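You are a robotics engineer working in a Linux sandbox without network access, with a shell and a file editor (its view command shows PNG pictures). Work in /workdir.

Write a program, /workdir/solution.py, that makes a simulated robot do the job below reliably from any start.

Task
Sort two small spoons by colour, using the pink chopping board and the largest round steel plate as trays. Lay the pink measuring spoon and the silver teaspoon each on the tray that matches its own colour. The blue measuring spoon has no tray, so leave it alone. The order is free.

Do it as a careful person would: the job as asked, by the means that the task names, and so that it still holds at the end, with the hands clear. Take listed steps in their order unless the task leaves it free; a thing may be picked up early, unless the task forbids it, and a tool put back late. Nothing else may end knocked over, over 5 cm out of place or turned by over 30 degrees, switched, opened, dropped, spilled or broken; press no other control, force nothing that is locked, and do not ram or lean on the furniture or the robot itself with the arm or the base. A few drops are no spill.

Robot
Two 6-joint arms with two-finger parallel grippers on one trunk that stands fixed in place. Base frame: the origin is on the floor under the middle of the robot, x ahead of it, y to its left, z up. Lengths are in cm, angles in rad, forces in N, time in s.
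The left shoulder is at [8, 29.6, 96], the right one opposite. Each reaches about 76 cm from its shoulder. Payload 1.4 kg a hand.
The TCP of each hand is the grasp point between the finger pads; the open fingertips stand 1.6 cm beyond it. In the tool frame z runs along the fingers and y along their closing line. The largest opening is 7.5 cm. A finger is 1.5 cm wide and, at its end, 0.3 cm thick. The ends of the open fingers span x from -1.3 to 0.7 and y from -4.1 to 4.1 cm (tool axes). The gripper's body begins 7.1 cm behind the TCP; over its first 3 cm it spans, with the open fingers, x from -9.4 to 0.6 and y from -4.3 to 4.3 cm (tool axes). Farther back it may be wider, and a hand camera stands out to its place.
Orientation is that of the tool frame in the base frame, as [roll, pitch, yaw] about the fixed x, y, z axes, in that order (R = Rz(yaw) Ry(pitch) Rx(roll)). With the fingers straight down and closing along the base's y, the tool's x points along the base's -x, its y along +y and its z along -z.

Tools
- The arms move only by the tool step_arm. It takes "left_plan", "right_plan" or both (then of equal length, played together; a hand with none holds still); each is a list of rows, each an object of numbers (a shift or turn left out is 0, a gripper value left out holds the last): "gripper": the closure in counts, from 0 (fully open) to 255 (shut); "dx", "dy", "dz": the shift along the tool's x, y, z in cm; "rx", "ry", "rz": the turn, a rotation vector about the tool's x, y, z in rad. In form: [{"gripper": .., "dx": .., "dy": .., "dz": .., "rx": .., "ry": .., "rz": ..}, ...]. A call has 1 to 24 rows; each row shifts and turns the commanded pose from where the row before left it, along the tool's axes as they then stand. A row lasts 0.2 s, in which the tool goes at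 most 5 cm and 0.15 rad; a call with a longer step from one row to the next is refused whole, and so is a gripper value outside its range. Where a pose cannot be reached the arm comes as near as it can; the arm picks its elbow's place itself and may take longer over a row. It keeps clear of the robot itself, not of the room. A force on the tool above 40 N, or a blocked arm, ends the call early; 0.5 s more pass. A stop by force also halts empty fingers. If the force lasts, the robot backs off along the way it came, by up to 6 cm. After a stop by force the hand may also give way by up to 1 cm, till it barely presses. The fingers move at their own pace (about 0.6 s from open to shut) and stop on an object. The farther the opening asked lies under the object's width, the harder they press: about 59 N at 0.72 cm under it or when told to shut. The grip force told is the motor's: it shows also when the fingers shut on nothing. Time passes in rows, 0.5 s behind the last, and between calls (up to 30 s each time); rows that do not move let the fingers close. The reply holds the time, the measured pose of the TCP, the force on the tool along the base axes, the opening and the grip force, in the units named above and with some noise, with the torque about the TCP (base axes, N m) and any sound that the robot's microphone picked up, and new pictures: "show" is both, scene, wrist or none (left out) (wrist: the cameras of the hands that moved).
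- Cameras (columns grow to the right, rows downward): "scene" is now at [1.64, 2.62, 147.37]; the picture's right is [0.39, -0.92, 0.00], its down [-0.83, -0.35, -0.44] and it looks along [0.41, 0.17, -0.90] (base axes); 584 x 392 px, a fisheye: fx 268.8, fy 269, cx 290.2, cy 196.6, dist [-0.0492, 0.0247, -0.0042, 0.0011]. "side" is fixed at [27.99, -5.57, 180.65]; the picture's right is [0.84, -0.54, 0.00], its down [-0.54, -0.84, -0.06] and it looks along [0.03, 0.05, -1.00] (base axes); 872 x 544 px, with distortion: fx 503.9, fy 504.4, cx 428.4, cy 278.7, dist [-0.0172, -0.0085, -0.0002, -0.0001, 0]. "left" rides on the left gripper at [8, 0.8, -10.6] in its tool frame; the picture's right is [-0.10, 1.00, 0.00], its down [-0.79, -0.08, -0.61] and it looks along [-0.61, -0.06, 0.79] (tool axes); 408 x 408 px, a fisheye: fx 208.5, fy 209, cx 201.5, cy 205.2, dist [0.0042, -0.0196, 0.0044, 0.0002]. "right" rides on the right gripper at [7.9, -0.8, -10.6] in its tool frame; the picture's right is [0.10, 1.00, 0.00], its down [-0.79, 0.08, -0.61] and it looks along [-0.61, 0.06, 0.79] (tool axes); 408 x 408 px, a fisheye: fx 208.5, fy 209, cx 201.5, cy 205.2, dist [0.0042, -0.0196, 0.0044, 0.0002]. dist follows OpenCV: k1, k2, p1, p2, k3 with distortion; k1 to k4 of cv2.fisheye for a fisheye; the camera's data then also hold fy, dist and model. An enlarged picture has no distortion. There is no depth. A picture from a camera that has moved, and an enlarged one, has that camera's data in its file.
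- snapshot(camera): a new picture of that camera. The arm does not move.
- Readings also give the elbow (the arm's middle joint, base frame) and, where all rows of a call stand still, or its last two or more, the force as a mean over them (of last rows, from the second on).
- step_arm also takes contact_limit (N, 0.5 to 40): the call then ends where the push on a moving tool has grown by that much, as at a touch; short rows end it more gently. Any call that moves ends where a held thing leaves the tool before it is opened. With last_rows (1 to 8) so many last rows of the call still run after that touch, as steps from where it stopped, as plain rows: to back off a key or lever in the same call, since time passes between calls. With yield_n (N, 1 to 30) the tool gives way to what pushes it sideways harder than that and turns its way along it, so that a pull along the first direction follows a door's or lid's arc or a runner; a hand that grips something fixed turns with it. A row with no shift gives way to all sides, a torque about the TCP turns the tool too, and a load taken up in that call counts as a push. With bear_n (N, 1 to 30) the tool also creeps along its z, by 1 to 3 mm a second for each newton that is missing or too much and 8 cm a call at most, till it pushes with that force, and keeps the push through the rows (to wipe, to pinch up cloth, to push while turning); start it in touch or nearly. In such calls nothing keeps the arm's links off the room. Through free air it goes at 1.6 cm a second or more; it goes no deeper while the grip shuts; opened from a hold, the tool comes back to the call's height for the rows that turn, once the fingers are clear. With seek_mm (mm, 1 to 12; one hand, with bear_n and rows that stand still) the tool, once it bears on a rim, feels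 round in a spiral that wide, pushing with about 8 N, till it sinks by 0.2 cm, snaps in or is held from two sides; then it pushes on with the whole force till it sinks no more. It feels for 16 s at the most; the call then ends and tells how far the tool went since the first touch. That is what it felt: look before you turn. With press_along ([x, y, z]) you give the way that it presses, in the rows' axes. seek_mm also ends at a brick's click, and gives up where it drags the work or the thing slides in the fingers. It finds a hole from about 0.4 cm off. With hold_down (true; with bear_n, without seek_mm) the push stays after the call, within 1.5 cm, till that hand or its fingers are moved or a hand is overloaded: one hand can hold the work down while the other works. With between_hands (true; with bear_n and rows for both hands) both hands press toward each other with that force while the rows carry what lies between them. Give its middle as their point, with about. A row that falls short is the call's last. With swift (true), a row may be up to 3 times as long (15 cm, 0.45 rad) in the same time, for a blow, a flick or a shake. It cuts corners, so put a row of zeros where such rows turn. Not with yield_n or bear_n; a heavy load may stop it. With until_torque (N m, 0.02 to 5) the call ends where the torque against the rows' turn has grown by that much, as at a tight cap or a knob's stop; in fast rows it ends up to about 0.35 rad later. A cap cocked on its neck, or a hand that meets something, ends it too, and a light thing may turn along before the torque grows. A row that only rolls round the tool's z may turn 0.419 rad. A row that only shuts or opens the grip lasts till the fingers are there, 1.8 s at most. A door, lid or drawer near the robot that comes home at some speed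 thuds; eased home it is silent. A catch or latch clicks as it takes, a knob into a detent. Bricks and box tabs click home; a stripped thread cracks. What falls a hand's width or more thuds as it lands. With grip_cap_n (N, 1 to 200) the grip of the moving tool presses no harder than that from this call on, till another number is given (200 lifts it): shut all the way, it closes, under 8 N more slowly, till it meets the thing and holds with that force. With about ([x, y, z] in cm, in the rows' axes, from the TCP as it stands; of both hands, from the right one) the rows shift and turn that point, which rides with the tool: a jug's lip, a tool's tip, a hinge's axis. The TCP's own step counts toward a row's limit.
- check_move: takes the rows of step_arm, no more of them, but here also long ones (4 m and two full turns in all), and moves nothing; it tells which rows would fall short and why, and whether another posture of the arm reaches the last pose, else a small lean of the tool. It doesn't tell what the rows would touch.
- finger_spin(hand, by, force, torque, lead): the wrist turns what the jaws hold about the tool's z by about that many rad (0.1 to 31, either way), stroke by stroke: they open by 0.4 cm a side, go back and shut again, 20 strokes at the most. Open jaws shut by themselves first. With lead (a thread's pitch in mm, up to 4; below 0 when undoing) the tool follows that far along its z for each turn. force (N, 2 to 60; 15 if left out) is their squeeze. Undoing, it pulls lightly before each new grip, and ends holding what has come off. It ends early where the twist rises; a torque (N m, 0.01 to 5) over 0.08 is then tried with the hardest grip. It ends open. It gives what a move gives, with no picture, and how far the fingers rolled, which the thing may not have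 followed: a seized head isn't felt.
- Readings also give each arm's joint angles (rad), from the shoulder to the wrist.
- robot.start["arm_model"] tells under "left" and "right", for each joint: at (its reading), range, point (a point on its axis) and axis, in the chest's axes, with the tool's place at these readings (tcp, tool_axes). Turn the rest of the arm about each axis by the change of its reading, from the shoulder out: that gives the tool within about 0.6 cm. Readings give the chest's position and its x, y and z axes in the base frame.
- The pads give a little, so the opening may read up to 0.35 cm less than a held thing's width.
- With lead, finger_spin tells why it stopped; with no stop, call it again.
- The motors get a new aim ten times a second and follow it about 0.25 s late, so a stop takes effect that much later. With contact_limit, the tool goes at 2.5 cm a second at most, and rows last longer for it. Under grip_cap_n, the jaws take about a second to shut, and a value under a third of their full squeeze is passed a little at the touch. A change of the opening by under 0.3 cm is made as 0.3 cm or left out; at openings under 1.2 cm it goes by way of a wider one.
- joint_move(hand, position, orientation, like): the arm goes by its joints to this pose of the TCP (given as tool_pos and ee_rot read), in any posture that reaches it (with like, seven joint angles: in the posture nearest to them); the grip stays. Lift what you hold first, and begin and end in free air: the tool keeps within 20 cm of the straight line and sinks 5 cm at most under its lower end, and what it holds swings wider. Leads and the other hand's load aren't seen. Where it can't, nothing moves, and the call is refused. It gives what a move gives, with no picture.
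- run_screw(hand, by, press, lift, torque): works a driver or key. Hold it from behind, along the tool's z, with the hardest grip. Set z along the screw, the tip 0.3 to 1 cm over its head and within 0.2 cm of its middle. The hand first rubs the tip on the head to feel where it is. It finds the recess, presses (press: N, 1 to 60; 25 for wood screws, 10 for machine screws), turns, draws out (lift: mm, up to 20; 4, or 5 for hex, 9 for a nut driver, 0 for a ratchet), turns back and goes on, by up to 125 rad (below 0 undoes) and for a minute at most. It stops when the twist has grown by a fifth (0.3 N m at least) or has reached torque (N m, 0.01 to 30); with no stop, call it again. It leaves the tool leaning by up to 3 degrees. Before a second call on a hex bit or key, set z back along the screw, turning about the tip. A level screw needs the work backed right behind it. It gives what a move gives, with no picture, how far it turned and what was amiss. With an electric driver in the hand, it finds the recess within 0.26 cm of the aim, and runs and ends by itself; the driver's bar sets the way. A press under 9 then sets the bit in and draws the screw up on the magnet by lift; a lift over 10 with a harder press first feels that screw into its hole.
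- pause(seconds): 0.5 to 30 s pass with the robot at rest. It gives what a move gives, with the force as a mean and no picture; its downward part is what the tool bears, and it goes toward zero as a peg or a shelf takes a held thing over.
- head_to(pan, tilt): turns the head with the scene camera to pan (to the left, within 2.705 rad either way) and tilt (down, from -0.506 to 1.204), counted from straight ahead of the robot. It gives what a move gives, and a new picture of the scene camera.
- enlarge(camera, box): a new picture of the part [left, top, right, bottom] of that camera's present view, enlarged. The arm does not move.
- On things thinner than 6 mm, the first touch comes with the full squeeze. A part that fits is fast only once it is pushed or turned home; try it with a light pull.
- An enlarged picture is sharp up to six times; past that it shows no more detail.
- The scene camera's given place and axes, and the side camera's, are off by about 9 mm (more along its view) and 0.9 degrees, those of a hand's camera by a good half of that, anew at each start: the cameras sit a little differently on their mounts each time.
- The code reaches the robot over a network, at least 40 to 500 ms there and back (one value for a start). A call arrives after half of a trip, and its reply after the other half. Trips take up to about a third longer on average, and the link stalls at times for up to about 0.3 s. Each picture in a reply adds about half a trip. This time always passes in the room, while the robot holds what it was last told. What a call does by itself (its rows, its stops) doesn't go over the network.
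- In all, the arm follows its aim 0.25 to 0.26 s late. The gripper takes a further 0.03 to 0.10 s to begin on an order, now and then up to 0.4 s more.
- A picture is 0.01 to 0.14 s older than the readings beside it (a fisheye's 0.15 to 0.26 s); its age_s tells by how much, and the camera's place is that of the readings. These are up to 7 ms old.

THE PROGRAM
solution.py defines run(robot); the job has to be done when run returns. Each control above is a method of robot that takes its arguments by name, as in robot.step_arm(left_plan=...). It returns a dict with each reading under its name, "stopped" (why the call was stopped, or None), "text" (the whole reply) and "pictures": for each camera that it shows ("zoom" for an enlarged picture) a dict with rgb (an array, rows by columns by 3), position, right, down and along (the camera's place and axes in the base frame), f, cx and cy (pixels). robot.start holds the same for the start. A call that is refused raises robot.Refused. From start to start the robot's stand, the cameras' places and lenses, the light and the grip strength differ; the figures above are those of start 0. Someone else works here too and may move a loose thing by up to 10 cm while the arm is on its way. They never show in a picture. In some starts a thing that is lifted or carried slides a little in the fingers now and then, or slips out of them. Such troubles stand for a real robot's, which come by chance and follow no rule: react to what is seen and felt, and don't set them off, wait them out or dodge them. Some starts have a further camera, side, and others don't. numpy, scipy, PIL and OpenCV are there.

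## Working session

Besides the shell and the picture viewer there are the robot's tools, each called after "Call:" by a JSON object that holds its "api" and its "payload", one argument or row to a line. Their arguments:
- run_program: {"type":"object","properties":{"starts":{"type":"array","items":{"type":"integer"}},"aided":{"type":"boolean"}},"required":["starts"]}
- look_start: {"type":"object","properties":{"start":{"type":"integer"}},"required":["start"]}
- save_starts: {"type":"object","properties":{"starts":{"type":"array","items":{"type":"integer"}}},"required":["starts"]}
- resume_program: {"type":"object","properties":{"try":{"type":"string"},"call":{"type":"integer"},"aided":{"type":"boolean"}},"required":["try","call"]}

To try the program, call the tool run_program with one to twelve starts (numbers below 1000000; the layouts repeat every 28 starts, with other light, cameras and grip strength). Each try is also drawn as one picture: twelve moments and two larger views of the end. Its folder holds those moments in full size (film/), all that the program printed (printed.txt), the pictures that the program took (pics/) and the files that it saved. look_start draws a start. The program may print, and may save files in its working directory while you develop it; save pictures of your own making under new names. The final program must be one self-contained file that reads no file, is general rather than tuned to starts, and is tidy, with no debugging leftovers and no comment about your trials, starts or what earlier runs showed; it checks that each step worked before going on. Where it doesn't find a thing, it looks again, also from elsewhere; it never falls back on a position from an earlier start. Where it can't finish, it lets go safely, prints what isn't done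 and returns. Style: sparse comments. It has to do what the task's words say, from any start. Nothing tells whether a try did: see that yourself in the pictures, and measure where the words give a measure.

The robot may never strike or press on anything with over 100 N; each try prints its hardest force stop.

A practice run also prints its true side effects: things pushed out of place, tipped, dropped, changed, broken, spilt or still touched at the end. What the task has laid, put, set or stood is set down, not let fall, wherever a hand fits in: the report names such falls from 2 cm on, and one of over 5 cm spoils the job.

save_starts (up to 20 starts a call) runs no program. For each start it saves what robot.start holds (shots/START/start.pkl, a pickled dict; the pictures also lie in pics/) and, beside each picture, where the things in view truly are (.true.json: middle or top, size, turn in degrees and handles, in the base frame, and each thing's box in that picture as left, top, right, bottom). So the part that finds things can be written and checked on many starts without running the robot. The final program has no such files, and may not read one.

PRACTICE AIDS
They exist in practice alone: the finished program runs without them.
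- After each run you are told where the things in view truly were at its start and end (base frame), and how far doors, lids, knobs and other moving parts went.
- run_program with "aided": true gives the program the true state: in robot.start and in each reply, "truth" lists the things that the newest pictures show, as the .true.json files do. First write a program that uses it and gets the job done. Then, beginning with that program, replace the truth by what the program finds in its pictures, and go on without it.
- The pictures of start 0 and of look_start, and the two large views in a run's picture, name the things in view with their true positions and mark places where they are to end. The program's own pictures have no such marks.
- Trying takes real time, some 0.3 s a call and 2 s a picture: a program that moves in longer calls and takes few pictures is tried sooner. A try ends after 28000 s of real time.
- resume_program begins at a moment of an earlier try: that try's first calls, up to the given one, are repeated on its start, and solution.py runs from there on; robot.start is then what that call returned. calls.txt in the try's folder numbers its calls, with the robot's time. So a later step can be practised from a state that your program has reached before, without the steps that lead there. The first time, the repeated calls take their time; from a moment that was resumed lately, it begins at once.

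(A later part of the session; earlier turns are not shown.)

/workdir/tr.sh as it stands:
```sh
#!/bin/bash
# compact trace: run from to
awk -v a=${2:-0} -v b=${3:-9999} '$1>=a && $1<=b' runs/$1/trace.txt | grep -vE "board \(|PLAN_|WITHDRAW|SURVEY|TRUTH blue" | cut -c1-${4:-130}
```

Call:
{"api": "run_program", "payload": {
  "starts": [611112,230,600001,622223,633334,666667,677778,258],
  "aided": true
}}

```text
start 611112: the program ran to its end; ended at 223 s after 152 calls; force stops 0; side effects: none; picture: runs/031_start611112/film.png
truly, at the start (base frame, cm): measuring spoon middle [44.2, 0.7, 77.2], turned -45.0 degrees; chopping board middle [62.9, 19.8, 76.6], turned -45.0 degrees; teaspoon middle [60.8, 17.7, 77.9], turned -45.0 degrees; large steel plate middle [38.9, 0.7, 77.2], turned -45.0 degrees; measuring spoon middle [54.3, -18.9, 76.6], turned -45.0 degrees; small spoon middle [64.9, -15.7, 82.3], turned -134.0 degrees; long spoon middle [66.7, -18.4, 88.0], turned -151.0 degrees; long spoon middle [68.5, -18.7, 86.1], turned -116.0 degrees; small spoon middle [67.7, -12.5, 81.4], turned 45.0 degrees; long spoon middle [68.9, -20.4, 88.0], turned -163.0 degrees; long spoon middle [70.0, -13.9, 88.0], turned 73.0 degrees; long spoon middle [71.0, -21.8, 87.0], turned -118.0 degrees; cutlery caddy middle [70.1, -17.8, 83.4], turned -45.0 degrees; drink stirrer middle [73.1, -16.3, 89.8], turned 56.0 degrees; drink stirrer middle [72.7, -23.6, 88.4], turned -136.0 degrees; long spoon middle [72.7, -24.3, 88.0], turned -97.0 degrees
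truly, at the end (base frame, cm): measuring spoon middle [56.8, 14.6, 78.1], turned -44.0 degrees; chopping board middle [62.9, 19.8, 76.6], turned -45.0 degrees; teaspoon middle [38.9, -0.1, 77.1], turned -60.0 degrees; large steel plate middle [39.5, 0.7, 77.2], turned -46.0 degrees
truly, parts that move: mixer safety pin slides from 0 (shut) to 4 (open) mm: -0 at the start, -0 to -0 on the way, -0 at the end; mixer drive coupling turns from 0 (shut) to 360 (open) degrees: 0 at the start, 0 to 0 on the way, 0 at the end
Done: both spoons lie on their trays.

start 230: the program ran to its end; ended at 260 s after 167 calls; force stops 0; side effects: none; picture: runs/031_start230/film.png
truly, at the start (base frame, cm): measuring spoon middle [37.1, 0.7, 77.2], turned -45.0 degrees; chopping board middle [55.9, 19.8, 76.6], turned -45.0 degrees; teaspoon middle [53.7, 17.7, 77.9], turned -45.0 degrees; large steel plate middle [31.8, 0.7, 77.2], turned -45.0 degrees; measuring spoon middle [47.2, -18.9, 76.6], turned -45.0 degrees; long spoon middle [59.7, -18.4, 88.0], turned -151.0 degrees; small spoon middle [57.8, -15.7, 82.3], turned -134.0 degrees; mixer safety pin middle [74.9, 42.0, 90.9], slid to -0.0 (shut 0.0, open 0.4); long spoon middle [61.5, -18.7, 86.1], turned -116.0 degrees; long spoon middle [61.9, -20.4, 88.0], turned -163.0 degrees; long spoon middle [63.0, -13.9, 88.0], turned 73.0 degrees; small spoon middle [60.6, -12.5, 81.4], turned 45.0 degrees; mixer drive coupling middle [76.6, 43.7, 90.7], turned to 0.0 degrees (shut 0.0, open 360.0); small lemon middle [75.2, 31.3, 77.7]; mini mixer middle [76.6, 43.7, 84.5], turned -45.0 degrees; long spoon middle [63.9, -21.7, 87.0], turned -118.0 degrees
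truly, at the end (base frame, cm): measuring spoon middle [56.7, 20.1, 78.1], turned -21.0 degrees; chopping board middle [55.9, 19.8, 76.6], turned -45.0 degrees; teaspoon middle [30.8, -1.0, 77.1], turned -63.0 degrees; large steel plate middle [32.6, 0.3, 77.2], turned -47.0 degrees; measuring spoon middle [47.2, -18.9, 76.6], turned -45.0 degrees; long spoon middle [59.7, -18.4, 88.0], turned -151.0 degrees; long spoon middle [61.9, -20.4, 88.0], turned -163.0 degrees
truly, parts that move: mixer safety pin slides from 0 (shut) to 4 (open) mm: -0 at the start, -0 to -0 on the way, -0 at the end; mixer drive coupling turns from 0 (shut) to 360 (open) degrees: 0 at the start, 0 to 0 on the way, 0 at the end
Looking again: the pink measuring spoon slipped out of the fingers.
Done: both spoons lie on their trays.

start 600001: the program ran to its end; ended at 184 s after 150 calls; force stops 0; side effects: none; picture: runs/031_start600001/film.png
truly, at the start (base frame, cm): measuring spoon middle [40.6, -2.9, 77.2], turned -45.0 degrees; chopping board middle [59.4, 16.3, 76.6], turned -45.0 degrees; teaspoon middle [57.3, 14.1, 77.9], turned -45.0 degrees; large steel plate middle [35.4, -2.8, 77.2], turned -45.0 degrees; measuring spoon middle [50.7, -22.5, 76.6], turned -45.0 degrees; small spoon middle [61.3, -19.3, 82.3], turned -134.0 degrees; long spoon middle [63.2, -21.9, 88.0], turned -151.0 degrees; small spoon middle [64.1, -16.1, 81.4], turned 45.0 degrees; long spoon middle [65.0, -22.3, 86.1], turned -116.0 degrees; long spoon middle [66.5, -17.4, 88.0], turned 73.0 degrees; long spoon middle [65.4, -24.0, 88.0], turned -163.0 degrees; cutlery caddy middle [66.6, -21.4, 83.4], turned -45.0 degrees; long spoon middle [67.4, -25.3, 87.0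], turned -118.0 degrees; drink stirrer middle [69.5, -19.8, 89.8], turned 56.0 degrees; drink stirrer middle [69.2, -27.1, 88.4], turned -136.0 degrees; long spoon middle [70.2, -21.9, 87.4], turned 16.0 degrees
truly, at the end (base frame, cm): measuring spoon middle [56.5, 15.4, 78.1], turned -45.0 degrees; chopping board middle [59.4, 16.2, 76.6], turned -45.0 degrees; teaspoon middle [33.7, -3.7, 77.1], turned -61.0 degrees; large steel plate middle [35.6, -3.4, 77.2], turned -48.0 degrees; measuring spoon middle [50.7, -22.5, 76.6], turned -45.0 degrees; long spoon middle [63.2, -21.9, 88.0], turned -151.0 degrees
truly, parts that move: mixer rotor turns from 0 (shut) to 360 (open) degrees: 0 at the start, 0 to 0 on the way, 0 at the end
Done: both spoons lie on their trays.

start 622223: the program ran to its end; ended at 255 s after 172 calls; force stops 0; side effects: none; picture: runs/031_start622223/film.png
truly, at the start (base frame, cm): measuring spoon middle [44.2, 0.7, 77.2], turned -45.0 degrees; chopping board middle [62.9, 19.8, 76.6], turned -45.0 degrees; teaspoon middle [60.8, 17.7, 77.9], turned -45.0 degrees; large steel plate middle [38.9, 0.7, 77.2], turned -45.0 degrees; measuring spoon middle [54.3, -18.9, 76.6], turned -45.0 degrees; long spoon middle [66.7, -18.4, 88.0], turned -151.0 degrees
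truly, at the end (base frame, cm): measuring spoon middle [57.9, 17.9, 78.1], turned 9.0 degrees; chopping board middle [62.9, 19.8, 76.6], turned -45.0 degrees; teaspoon middle [39.2, 0.8, 77.1], turned -37.0 degrees; large steel plate middle [38.9, 0.6, 77.2], turned -45.0 degrees; measuring spoon middle [54.3, -18.9, 76.6], turned -45.0 degrees
truly, parts that move: mixer safety pin slides from 0 (shut) to 4 (open) mm: -0 at the start, -0 to -0 on the way, -0 at the end; mixer drive coupling turns from 0 (shut) to 360 (open) degrees: 0 at the start, 0 to 0 on the way, 0 at the end
Looking again: the teaspoon slipped out of the fingers.
Looking again: the teaspoon is not where it was seen.
Looking again: the pink measuring spoon slipped out of the fingers.
Done: both spoons lie on their trays.

start 633334: the program ran to its end; ended at 168 s after 148 calls; force stops 0; side effects: none; picture: runs/031_start633334/film.png
truly, at the start (base frame, cm): measuring spoon middle [40.6, -2.9, 77.2], turned -45.0 degrees; chopping board middle [59.4, 16.3, 76.6], turned -45.0 degrees; teaspoon middle [57.3, 14.2, 77.9], turned -45.0 degrees; large steel plate middle [35.4, -2.8, 77.2], turned -45.0 degrees; measuring spoon middle [50.7, -22.4, 76.6], turned -45.0 degrees; long spoon middle [63.2, -21.9, 88.0], turned -151.0 degrees; long spoon middle [65.4, -23.9, 88.0], turned -163.0 degrees; long spoon middle [65.0, -22.2, 86.1], turned -116.0 degrees; long spoon middle [67.4, -25.3, 87.0], turned -118.0 degrees; small spoon middle [61.3, -19.3, 82.3], turned -134.0 degrees; drink stirrer middle [69.2, -27.1, 88.4], turned -136.0 degrees; long spoon middle [69.2, -27.8, 88.0], turned -97.0 degrees
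truly, at the end (base frame, cm): measuring spoon middle [58.3, 13.8, 78.1], turned -43.0 degrees; chopping board middle [59.4, 16.3, 76.6], turned -45.0 degrees; teaspoon middle [33.5, -5.0, 77.1], turned -60.0 degrees; large steel plate middle [35.1, -2.9, 77.2], turned -44.0 degrees; measuring spoon middle [50.7, -22.4, 76.6], turned -45.0 degrees; long spoon middle [63.2, -21.9, 88.0], turned -151.0 degrees
truly, parts that move: mixer safety pin slides from 0 (shut) to 4 (open) mm: -0 at the start, -0 to -0 on the way, -0 at the end; mixer drive coupling turns from 0 (shut) to 360 (open) degrees: 0 at the start, 0 to 0 on the way, 0 at the end
Done: both spoons lie on their trays.

start 666667: the program ran to its end; ended at 220 s after 144 calls; force stops 0; side effects: none; picture: runs/031_start666667/film.png
truly, at the start (base frame, cm): measuring spoon middle [40.6, -2.9, 77.2], turned -45.0 degrees; chopping board middle [59.4, 16.3, 76.6], turned -45.0 degrees; teaspoon middle [57.3, 14.2, 77.9], turned -45.0 degrees; large steel plate middle [35.4, -2.8, 77.2], turned -45.0 degrees; measuring spoon middle [50.7, -22.4, 76.6], turned -45.0 degrees; small spoon middle [61.3, -19.3, 82.3], turned -134.0 degrees; long spoon middle [63.2, -21.9, 88.0], turned -151.0 degrees; small spoon middle [64.1, -16.0, 81.4], turned 45.0 degrees; long spoon middle [66.5, -17.4, 88.0], turned 73.0 degrees; long spoon middle [65.0, -22.2, 86.1], turned -116.0 degrees; long spoon middle [65.4, -23.9, 88.0], turned -163.0 degrees; cutlery caddy middle [66.6, -21.3, 83.4], turned -45.0 degrees; drink stirrer middle [69.5, -19.8, 89.8], turned 56.0 degrees; long spoon middle [67.4, -25.3, 87.0], turned -118.0 degrees; drink stirrer middle [69.2, -27.1, 88.4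], turned -136.0 degrees; long spoon middle [70.3, -21.9, 87.4], turned 16.0 degrees
truly, at the end (base frame, cm): measuring spoon middle [59.0, 16.9, 78.1], turned -43.0 degrees; chopping board middle [59.4, 16.3, 76.6], turned -45.0 degrees; teaspoon middle [33.5, -4.1, 77.1], turned -61.0 degrees; large steel plate middle [35.3, -3.1, 77.2], turned -44.0 degrees; measuring spoon middle [50.7, -22.4, 76.6], turned -45.0 degrees
truly, parts that move: mixer safety pin slides from 0 (shut) to 4 (open) mm: -0 at the start, -0 to -0 on the way, -0 at the end
Done: both spoons lie on their trays.

start 677778: the program ran to its end; ended at 288 s after 214 calls; force stops 0; side effects: none; picture: runs/031_start677778/film.png
truly, at the start (base frame, cm): measuring spoon middle [44.2, 0.7, 77.2], turned -45.0 degrees; chopping board middle [62.9, 19.8, 76.6], turned -45.0 degrees; teaspoon middle [60.8, 17.7, 77.9], turned -45.0 degrees; large steel plate middle [38.9, 0.7, 77.2], turned -45.0 degrees; measuring spoon middle [54.3, -18.9, 76.6], turned -45.0 degrees
truly, at the end (base frame, cm): measuring spoon middle [58.9, 15.7, 78.0], turned -23.0 degrees; chopping board middle [63.0, 19.8, 76.6], turned -45.0 degrees; teaspoon middle [39.4, 0.6, 77.1], turned -47.0 degrees; large steel plate middle [39.4, 0.4, 77.2], turned -43.0 degrees
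truly, parts that move: mixer drive coupling turns from 0 (shut) to 360 (open) degrees: 0 at the start, 0 to 0 on the way, 0 at the end; mixer rotor turns from 0 (shut) to 360 (open) degrees: 0 at the start, 0 to 0 on the way, 0 at the end
Looking again: the teaspoon slipped out of the fingers.
Looking again: the pink measuring spoon slipped out of the fingers.
Done: both spoons lie on their trays.

start 258: the program ran to its end; ended at 163 s after 142 calls; force stops 0; side effects: none; picture: runs/031_start258/film.png
truly, at the start (base frame, cm): measuring spoon middle [37.1, 0.7, 77.2], turned -45.0 degrees; chopping board middle [55.9, 19.8, 76.6], turned -45.0 degrees; teaspoon middle [53.7, 17.7, 77.9], turned -45.0 degrees; large steel plate middle [31.8, 0.7, 77.2], turned -45.0 degrees; measuring spoon middle [47.2, -18.9, 76.6], turned -45.0 degrees; small spoon middle [57.8, -15.7, 82.3], turned -134.0 degrees; long spoon middle [59.7, -18.4, 88.0], turned -151.0 degrees; long spoon middle [61.5, -18.7, 86.1], turned -116.0 degrees; small spoon middle [60.6, -12.5, 81.4], turned 45.0 degrees; long spoon middle [61.9, -20.4, 88.0], turned -163.0 degrees; long spoon middle [63.0, -13.9, 88.0], turned 73.0 degrees; long spoon middle [63.9, -21.8, 87.0], turned -118.0 degrees; cutlery caddy middle [63.1, -17.8, 83.4], turned -45.0 degrees; drink stirrer middle [66.0, -16.3, 89.8], turned 56.0 degrees; drink stirrer middle [65.7, -23.6, 88.4], turned -136.0 degrees; long spoon middle [65.7, -24.3, 88.0], turned -97.0 degrees
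truly, at the end (base frame, cm): measuring spoon middle [55.7, 20.0, 78.1], turned -45.0 degrees; chopping board middle [55.9, 19.8, 76.6], turned -45.0 degrees; teaspoon middle [30.5, -0.2, 77.1], turned -62.0 degrees; large steel plate middle [32.6, 0.5, 77.2], turned -46.0 degrees; measuring spoon middle [47.2, -18.9, 76.6], turned -45.0 degrees; long spoon middle [59.7, -18.4, 88.0], turned -151.0 degrees; long spoon middle [61.9, -20.4, 88.0], turned -163.0 degrees
truly, parts that move: mixer safety pin slides from 0 (shut) to 4 (open) mm: -0 at the start, -0 to -0 on the way, -0 at the end; mixer drive coupling turns from 0 (shut) to 360 (open) degrees: 0 at the start, 0 to 0 on the way, 0 at the end
Done: both spoons lie on their trays.
```

```bash
cd /workdir && cp core.py solution.py; for d in runs/031_*; do echo $d; grep -E "CLEAR|>>" $d/trace.txt | awk '$2==">>"||$4<19' | cut -c1-100; done
```

```text
runs/031_start230
  60.1 CLEAR tea 18.3 80.8 79.6 10 79.84 75.72 [31.8, 0.7]
  62.1 CLEAR tea 15.0 80.8 79.6 10 79.85 75.72 [31.8, 0.7]
  64.1 CLEAR tea 11.8 80.7 79.5 10 79.80 75.72 [31.8, 0.7]
  66.0 CLEAR tea 8.3 80.8 79.5 10 79.83 75.72 [31.8, 0.7]
  68.2 CLEAR tea 6.0 80.9 79.8 10 79.89 75.72 [31.8, 0.7]
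  70.4 CLEAR tea 3.4 80.9 79.8 10 79.88 75.72 [31.8, 0.7]
  72.5 CLEAR tea 0.8 81.0 80.0 10 79.94 75.72 [31.8, 0.7]
  74.6 CLEAR tea 2.2 81.0 80.0 9 79.95 75.72 [31.8, 0.7]
 154.6 >> Looking again: the pink measuring spoon slipped out of the fingers.
 203.1 CLEAR pink 5.7 81.2 79.5 19 80.03 75.65 [32.6, 0.3]
 205.2 CLEAR pink 7.0 81.4 79.6 21 80.25 75.65 [32.6, 0.3]
 207.4 CLEAR pink 8.2 80.8 78.7 25 79.79 75.65 [32.6, 0.3]
 209.4 CLEAR pink 11.6 80.9 78.8 26 79.84 75.65 [32.6, 0.3]
 211.4 CLEAR pink 14.8 81.0 78.9 26 79.89 75.65 [32.6, 0.3]
 214.2 CLEAR pink 18.1 80.2 77.9 94 79.90 75.65 [32.6, 0.3]
 259.4 >> Done: both spoons lie on their trays.
runs/031_start258
  49.6 CLEAR tea 18.3 80.8 79.5 9 79.86 75.71 [31.8, 0.7]
  50.8 CLEAR tea 14.8 80.8 79.5 10 79.85 75.71 [31.8, 0.7]
  52.0 CLEAR tea 11.7 80.8 79.5 10 79.90 75.71 [31.8, 0.7]
  53.2 CLEAR tea 8.5 80.7 79.4 10 79.82 75.71 [31.8, 0.7]
  54.7 CLEAR tea 6.1 80.9 79.8 10 79.98 75.71 [31.8, 0.7]
  56.1 CLEAR tea 3.6 80.9 79.8 10 79.96 75.71 [31.8, 0.7]
  57.6 CLEAR tea 1.5 81.0 80.0 10 79.97 75.71 [31.8, 0.7]
  59.0 CLEAR tea 2.4 80.8 79.9 9 79.84 75.71 [31.8, 0.7]
  61.2 CLEAR tea 2.3 80.9 80.0 9 79.93 75.71 [31.8, 0.7]
 124.3 CLEAR pink 5.7 80.8 79.0 20 79.77 75.67 [32.6, 0.5]
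 125.8 CLEAR pink 7.2 81.4 79.6 19 80.24 75.67 [32.6, 0.5]
 127.2 CLEAR pink 8.6 81.0 79.1 20 79.95 75.67 [32.6, 0.5]
 128.5 CLEAR pink 11.8 81.0 79.1 20 79.90 75.67 [32.6, 0.5]
 129.7 CLEAR pink 15.0 81.2 79.3 21 80.07 75.67 [32.6, 0.5]
 130.9 CLEAR pink 18.2 80.9 79.0 21 79.80 75.67 [32.6, 0.5]
 163.1 >> Done: both spoons lie on their trays.
runs/031_start600001
  53.8 CLEAR tea 18.8 80.7 79.9 1 79.81 75.73 [35.4, -2.8]
  55.2 CLEAR tea 15.6 80.8 79.9 2 79.88 75.73 [35.4, -2.8]
  56.6 CLEAR tea 12.4 80.8 79.8 2 79.88 75.73 [35.4, -2.8]
  58.0 CLEAR tea 9.1 80.8 79.9 2 79.92 75.73 [35.4, -2.8]
  59.7 CLEAR tea 6.7 80.9 79.9 2 79.93 75.73 [35.4, -2.8]
  61.3 CLEAR tea 4.0 80.9 80.0 2 79.95 75.73 [35.4, -2.8]
  62.9 CLEAR tea 1.7 80.9 80.0 2 79.94 75.73 [35.4, -2.8]
  64.5 CLEAR tea 1.9 80.9 80.1 2 79.97 75.73 [35.4, -2.8]
 133.2 CLEAR pink 6.0 81.0 79.1 20 79.98 75.74 [35.6, -3.4]
 134.9 CLEAR pink 7.4 81.5 79.7 21 80.50 75.74 [35.6, -3.4]
 136.5 CLEAR pink 8.6 81.6 79.8 20 80.53 75.74 [35.6, -3.4]
 138.1 CLEAR pink 9.6 80.9 79.1 21 79.89 75.74 [35.6, -3.4]
 139.5 CLEAR pink 13.1 80.9 79.1 21 79.86 75.74 [35.6, -3.4]
 140.9 CLEAR pink 16.6 81.0 79.2 21 79.87 75.74 [35.6, -3.4]
 184.0 >> Done: both spoons lie on their trays.
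runs/031_start611112
  60.3 CLEAR tea 17.5 81.1 79.7 6 79.81 75.59 [38.9, 0.7]
  62.2 CLEAR tea 14.4 82.0 80.5 6 80.99 75.59 [38.9, 0.7]
  63.9 CLEAR tea 11.3 80.6 79.0 7 79.64 75.59 [38.9, 0.7]
  65.5 CLEAR tea 8.4 80.1 78.5 7 79.16 75.59 [38.9, 0.7]
  67.0 CLEAR tea 5.5 80.5 78.9 7 79.64 75.59 [38.9, 0.7]
  69.2 CLEAR tea 3.0 80.8 79.3 7 79.70 75.59 [38.9, 0.7]
  71.3 CLEAR tea 0.4 81.3 79.7 7 79.87 75.59 [38.9, 0.7]
  73.3 CLEAR tea 2.5 81.4 80.0 6 79.87 75.59 [38.9, 0.7]
  75.3 CLEAR tea 5.0 81.5 80.4 5 79.88 75.59 [38.9, 0.7]
  78.4 CLEAR tea 3.2 81.8 80.7 4 80.14 75.59 [38.9, 0.7]
  80.0 CLEAR tea 1.0 81.4 80.3 4 79.72 75.59 [38.9, 0.7]
 163.5 CLEAR pink 6.4 81.2 79.3 21 80.16 75.62 [39.5, 0.7]
 165.6 CLEAR pink 7.7 81.4 79.5 21 80.33 75.62 [39.5, 0.7]
 167.6 CLEAR pink 8.8 81.0 79.0 22 80.05 75.62 [39.5, 0.7]
 169.6 CLEAR pink 10.1 80.5 78.4 24 79.66 75.62 [39.5, 0.7]
 171.4 CLEAR pink 13.7 80.4 78.3 23 79.63 75.62 [39.5, 0.7]
 173.2 CLEAR pink 17.3 80.2 78.1 24 79.58 75.62 [39.5, 0.7]
 222.9 >> Done: both spoons lie on their trays.
runs/031_start622223
  56.5 >> Looking again: the teaspoon slipped out of the fingers.
  82.3 >> Looking again: the teaspoon is not where it was seen.
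 127.2 CLEAR pink 5.1 81.0 79.3 21 80.44 76.28 [39.0, 0.8]
 129.1 CLEAR pink 6.3 81.6 80.0 20 80.97 76.28 [39.0, 0.8]
 131.0 CLEAR pink 7.6 81.7 80.0 20 81.02 76.28 [39.0, 0.8]
 133.1 CLEAR pink 8.8 81.3 79.5 21 80.62 76.28 [39.0, 0.8]
 134.9 CLEAR pink 11.8 81.1 79.3 22 80.42 76.28 [39.0, 0.8]
 136.6 CLEAR pink 14.7 81.1 79.3 22 80.40 76.28 [39.0, 0.8]
 138.3 CLEAR pink 17.8 81.1 79.3 21 80.32 76.28 [39.0, 0.8]
 148.2 >> Looking again: the pink measuring spoon slipped out of the fingers.
 193.0 CLEAR tea 16.9 81.2 79.8 20 80.59 76.10 [39.0, 0.8]
 194.9 CLEAR tea 17.2 81.2 80.0 20 80.60 76.10 [39.0, 0.8]
 197.0 CLEAR tea 17.5 81.5 80.4 19 80.83 76.10 [39.0, 0.8]
 198.9 CLEAR tea 17.6 81.0 79.8 19 80.25 76.10 [39.0, 0.8]
 200.4 CLEAR tea 14.5 79.7 78.5 20 79.13 76.10 [39.0, 0.8]
 202.0 CLEAR tea 11.7 80.7 79.5 20 80.11 76.10 [39.0, 0.8]
 203.5 CLEAR tea 8.9 80.5 79.3 20 79.99 76.10 [39.0, 0.8]
 205.4 CLEAR tea 7.3 80.6 79.4 21 79.99 76.10 [39.0, 0.8]
 207.3 CLEAR tea 5.3 80.6 79.3 22 80.09 76.10 [39.0, 0.8]
 209.3 CLEAR tea 3.5 80.7 79.3 22 80.21 76.10 [39.0, 0.8]
 211.2 CLEAR tea 2.6 80.6 79.0 22 80.11 76.10 [39.0, 0.8]
 214.1 CLEAR tea 0.4 81.6 80.2 22 81.07 76.10 [39.0, 0.8]
 254.8 >> Done: both spoons lie on their trays.
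runs/031_start633334
  51.1 CLEAR tea 15.9 80.9 80.0 4 80.51 76.32 [35.4, -2.8]
  52.4 CLEAR tea 12.7 81.0 80.2 4 80.63 76.32 [35.4, -2.8]
  53.6 CLEAR tea 9.8 80.8 80.0 4 80.49 76.32 [35.4, -2.8]
  55.0 CLEAR tea 7.9 80.8 80.0 5 80.53 76.32 [35.4, -2.8]
  56.5 CLEAR tea 5.9 80.8 79.9 5 80.53 76.32 [35.4, -2.8]
  57.9 CLEAR tea 3.7 80.7 79.8 5 80.52 76.32 [35.4, -2.8]
  59.4 CLEAR tea 1.7 80.7 79.6 6 80.53 76.32 [35.4, -2.8]
  60.8 CLEAR tea 0.4 80.7 79.5 6 80.56 76.32 [35.4, -2.8]
  63.0 CLEAR tea 2.6 80.5 79.3 6 80.51 76.32 [35.4, -2.8]
 125.5 CLEAR pink 5.3 81.3 79.6 22 80.97 76.57 [35.1, -2.9]
 126.9 CLEAR pink 6.5 82.0 80.4 21 81.54 76.57 [35.1, -2.9]
 128.3 CLEAR pink 7.6 81.3 79.7 20 80.85 76.57 [35.1, -2.9]
 129.6 CLEAR pink 10.6 81.4 79.8 20 80.94 76.57 [35.1, -2.9]
 130.8 CLEAR pink 13.4 81.2 79.5 20 80.67 76.57 [35.1, -2.9]
 132.1 CLEAR pink 16.4 81.2 79.6 20 80.66 76.57 [35.1, -2.9]
 168.1 >> Done: both spoons lie on their trays.
runs/031_start666667
  66.3 CLEAR tea 16.9 81.0 80.2 4 80.57 76.24 [35.4, -2.8]
  68.5 CLEAR tea 13.9 80.7 79.9 3 80.26 76.24 [35.4, -2.8]
  70.5 CLEAR tea 10.9 80.7 79.9 4 80.31 76.24 [35.4, -2.8]
  72.7 CLEAR tea 8.6 80.8 80.0 3 80.42 76.24 [35.4, -2.8]
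  74.9 CLEAR tea 5.7 80.8 80.0 3 80.41 76.24 [35.4, -2.8]
  77.1 CLEAR tea 3.1 80.7 79.8 3 80.37 76.24 [35.4, -2.8]
  79.3 CLEAR tea 0.5 80.7 79.7 3 80.40 76.24 [35.4, -2.8]
  82.8 CLEAR tea 2.3 80.5 79.5 4 80.28 76.24 [35.4, -2.8]
 162.3 CLEAR pink 5.3 81.1 79.5 21 80.72 76.41 [35.3, -3.1]
 164.6 CLEAR pink 6.4 82.0 80.4 20 81.46 76.41 [35.3, -3.1]
 166.8 CLEAR pink 7.2 81.4 79.8 20 80.83 76.41 [35.3, -3.1]
 168.8 CLEAR pink 10.5 81.3 79.6 20 80.70 76.41 [35.3, -3.1]
 170.9 CLEAR pink 13.7 81.1 79.5 20 80.55 76.41 [35.3, -3.1]
 172.9 CLEAR pink 16.9 81.1 79.5 20 80.49 76.41 [35.3, -3.1]
 219.5 >> Done: both spoons lie on their trays.
runs/031_start677778
  70.1 >> Looking again: the teaspoon slipped out of the fingers.
 116.5 CLEAR tea 16.9 81.0 80.0 6 80.58 76.13 [38.9, 0.7]
 117.9 CLEAR tea 13.8 80.8 79.8 6 80.31 76.13 [38.9, 0.7]
 119.3 CLEAR tea 10.7 80.8 79.9 6 80.33 76.13 [38.9, 0.7]
 121.0 CLEAR tea 8.4 80.8 79.9 6 80.40 76.13 [38.9, 0.7]
 122.6 CLEAR tea 5.7 80.8 79.8 6 80.36 76.13 [38.9, 0.7]
 124.2 CLEAR tea 3.1 80.7 79.7 6 80.38 76.13 [38.9, 0.7]
 126.0 CLEAR tea 0.8 80.6 79.4 7 80.37 76.13 [38.9, 0.7]
 199.5 >> Looking again: the pink measuring spoon slipped out of the fingers.
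 244.0 CLEAR pink 4.6 81.6 80.0 23 81.01 76.29 [39.4, 0.4]
 245.4 CLEAR pink 6.1 81.6 80.0 23 80.99 76.29 [39.4, 0.4]
 246.8 CLEAR pink 7.6 81.1 79.5 23 80.48 76.29 [39.4, 0.4]
 248.2 CLEAR pink 10.6 81.2 79.6 23 80.53 76.29 [39.4, 0.4]
 249.6 CLEAR pink 13.8 81.3 79.7 23 80.60 76.29 [39.4, 0.4]
 251.0 CLEAR pink 16.9 81.1 79.5 23 80.41 76.29 [39.4, 0.4]
 288.1 >> Done: both spoons lie on their trays.
```

```bash
cd /workdir && sed -i 's/^CARRY_HEIGHT = PLATE_RIM + 1.6/CARRY_HEIGHT = PLATE_RIM + 1.7/' core.py && cp core.py core_v7.py && cp core.py solution.py && python -c "import solution" && awk 'length>120' solution.py; diff core_v6.py solution.py; ./tr.sh 031_start622223 50 100 130 | grep -v '   #' | grep -v -E 'CROSSING|cross \[\]|CARRY'
```

```text
56c56
< CARRY_HEIGHT = PLATE_RIM + 2.1
---
> CARRY_HEIGHT = PLATE_RIM + 1.7
573a574,582
>     def others(self, shape):
>         """The outline of the other spoon."""
>         return np.concatenate([[np.inf]] + [spoon.at + spoon.way * rim_of(other)
>                                             for other, spoon in self.spoons.items() if other is not shape])
> 
>     def room(self, shape, pose):
>         """The gap between a spoon at this pose and the other one."""
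>         return np.abs(pose.at + pose.way * rim_of(shape)[:, None] - self.others(shape)).min()
> 
576,578c585,587
<         rim = self.spoons[shape].at + self.spoons[shape].way * rim_of(shape)
<         return (inset(shape.tray, self.trays[shape.tray], rim).min() > 0
<                 and np.abs(rim[:, None] - self.others(shape)).min() > 0.8)
---
>         spoon = self.spoons[shape]
>         margin = inset(shape.tray, self.trays[shape.tray], spoon.at + spoon.way * rim_of(shape)).min()
>         return margin > 0 and self.room(shape, spoon) > 0.8
644c653,654
<                 self.trays["board"], self.counter = fit[0], fit[1] - FLOOR["board"]
---
>                 self.update_tray("board", fit[0])
>                 self.counter = fit[1] - FLOOR["board"]
650a661,667
>     def update_tray(self, tray, pose):
>         """What lies on a tray goes along, whether the tray was moved or another camera sees it elsewhere."""
>         for shape, spoon in self.spoons.items():
>             if self.surface(spoon.at) == tray:
>                 self.spoons[shape] = Pose(spoon.at + pose.at - self.trays[tray].at, spoon.way)
>         self.trays[tray] = pose
> 
657c674
<             self.trays[tray] = pose
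---
>             self.update_tray(tray, pose)
665c682
<     def track(self, picture, shape, reach):
---
>     def track(self, picture, shape, reach, needed=TRACKED):
670c687
<         if score > TRACKED:
---
>         if score > needed:
672c689,694
<         return score > TRACKED
---
>         return score > needed
> 
>     def see_other(self, picture, shape, near, reach):
>         for other, spoon in self.spoons.items():
>             if other is not shape and abs(spoon.at - near) < 14:
>                 self.track(picture, other, reach, FOUND)
700c722
<         for cost, at, way, lean, *rest in sorted(options, key=lambda option: option[0])[:1500]:
---
>         for cost, at, way, lean, *rest in sorted(options, key=lambda option: option[0]):
722,726d743
<     def others(self, shape):
<         """The outline of the other spoon."""
<         return np.concatenate([[np.inf]] + [spoon.at + spoon.way * rim_of(other)
<                                             for other, spoon in self.spoons.items() if other is not shape])
< 
767a785
>             self.see_other(picture, shape, at, 3)
785,788d802
<         def look():
<             if not self.track(self.hand_picture(), shape, 3):
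<                 raise Trouble(f"the {shape.name} is not seen between the fingers")
< 
797c811,812
<             look()
---
>             if not self.track(self.hand_picture(), shape, 3):
>                 raise Trouble(f"the {shape.name} is not seen under the fingers")
802c817
<         look()
---
>         self.track(self.hand_picture(), shape, 3)
882,883c897,898
<         """Sets the held spoon down; the tray is checked by sight before lowering and before letting go."""
<         tray = self.hold.shape.tray
---
>         """Sets the held spoon down; the spot is checked by sight before lowering and before letting go."""
>         shape, tray = self.hold.shape, self.hold.shape.tray
891c906
<             picture, expected = self.hand_picture(), self.trays[tray]
---
>             picture, expected, room = self.hand_picture(), self.trays[tray], self.room(shape, self.held_pose())
895c910,912
<             if abs(self.trays[tray].at - expected.at) > 2:
---
>             if not lowered:
>                 self.see_other(picture, shape, at, 9)
>             if abs(self.trays[tray].at - expected.at) > 2 or self.room(shape, self.held_pose()) < min(room - 1, 2):
936c953
<         left, tries, last = list(SPOONS), dict.fromkeys(SPOONS, 0), SPOONS[0]
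---
>         left, order, tries = list(SPOONS), list(SPOONS), dict.fromkeys(SPOONS, 0)
941c958
<                 left = [shape for shape in SPOONS if not placed.get(shape)]
---
>                 left = [shape for shape in order if not placed.get(shape)]
946,949c963,967
<                     # Where the spoons touch, the one handled last lies on top.
<                     last = last if last in ready else ready[0]
<                     tries[last] += 1
<                     self.pick(last)
---
>                     tries[ready[0]] += 1
>                     # After a failed pick the other spoon comes first; after a slip this one, as it may lie on top.
>                     order.sort(key=lambda shape: shape is ready[0])
>                     self.pick(ready[0])
>                     order.reverse()
  50.3   cross [(np.complex128(51.5+11.9j), 26), (np.complex128(43.9+6.8j), 26)]
  53.4 LET_GO
  56.5 >> Looking again: the teaspoon slipped out of the fingers.
  62.0       TRUTH tea [59.3, 18.3, 77.9] -42.0 13 [76.9, 79.0]
  62.0 plate (37.5 2.0 0) err(-1.9 -0.1 45) 0.4s
  62.0 plate (37.6 1.7 0) err(-1.6 -0.1 45) 0.1s
  62.0 spoon tea zoom (58.6 19.2 -41) 3.26 err(-1.1 0.2 1) 2.6s
  62.0 spoon pink zoom (43.3 1.5 -47) 3.69 err(-1.3 -0.1 -2) 2.0s
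  62.0 PICK teaspoon
  62.0   plan (57.9+19.7j) -41.0 [18.] (3.4,) 0.0s
  74.0 board~ (62.7 19.0 128) err(0.4 -0.7 173) 0.1s
  74.0 track tea hand (58.9 18.0 -46) 3.81 err(-0.1 -0.5 -4) 0.2s
  74.0   plan (58.2+18.7j) -46.0 [18.] (3.4,) 0.0s
  76.9       TRUTH tea [50.7, 13.6, 77.9] -41.0 0 [77.2, 78.6]
  76.9 board~ (63.3 19.2 128) err(0.7 -0.2 173) 0.1s
  76.9 track tea hand (52.8 14.8 -74) 0.73 err(0.8 2.3 -33) 0.2s
  76.9   plan (58.8+18.9j) -46.0 [20.] (3.4,) 0.0s
  79.4 board~ (63.5 19.4 128) err(0.7 0.1 173) 0.1s
  79.4 track tea hand (52.6 15.3 -71) 0.88 err(0.3 2.5 -30) 0.2s
  79.4   plan (59+19.1j) -46.0 [20.] (3.4,) 0.0s
  82.3 board~ (62.9 19.2 128) err(0.4 -0.5 173) 0.1s
  82.3 track tea hand (65.9 18.4 -28) 0.56 err(8.3 13.6 13) 0.2s
  82.3 >> Looking again: the teaspoon is not where it was seen.
  90.1 plate (37.5 2.0 0) err(-1.9 -0.1 45) 0.5s
  90.1 plate (37.5 1.8 0) err(-1.8 -0.3 45) 0.1s
  90.1 spoon tea zoom (49.9 14.6 -40) 3.89 err(-1.2 0.2 1) 2.6s
  90.1 spoon pink zoom (43.2 1.5 -47) 3.71 err(-1.3 -0.1 -2) 2.0s
  90.1 PICK pink measuring spoon
  90.1   plan (42.6+2.2j) -47.0 [18.] (3.4,) 0.0s
```

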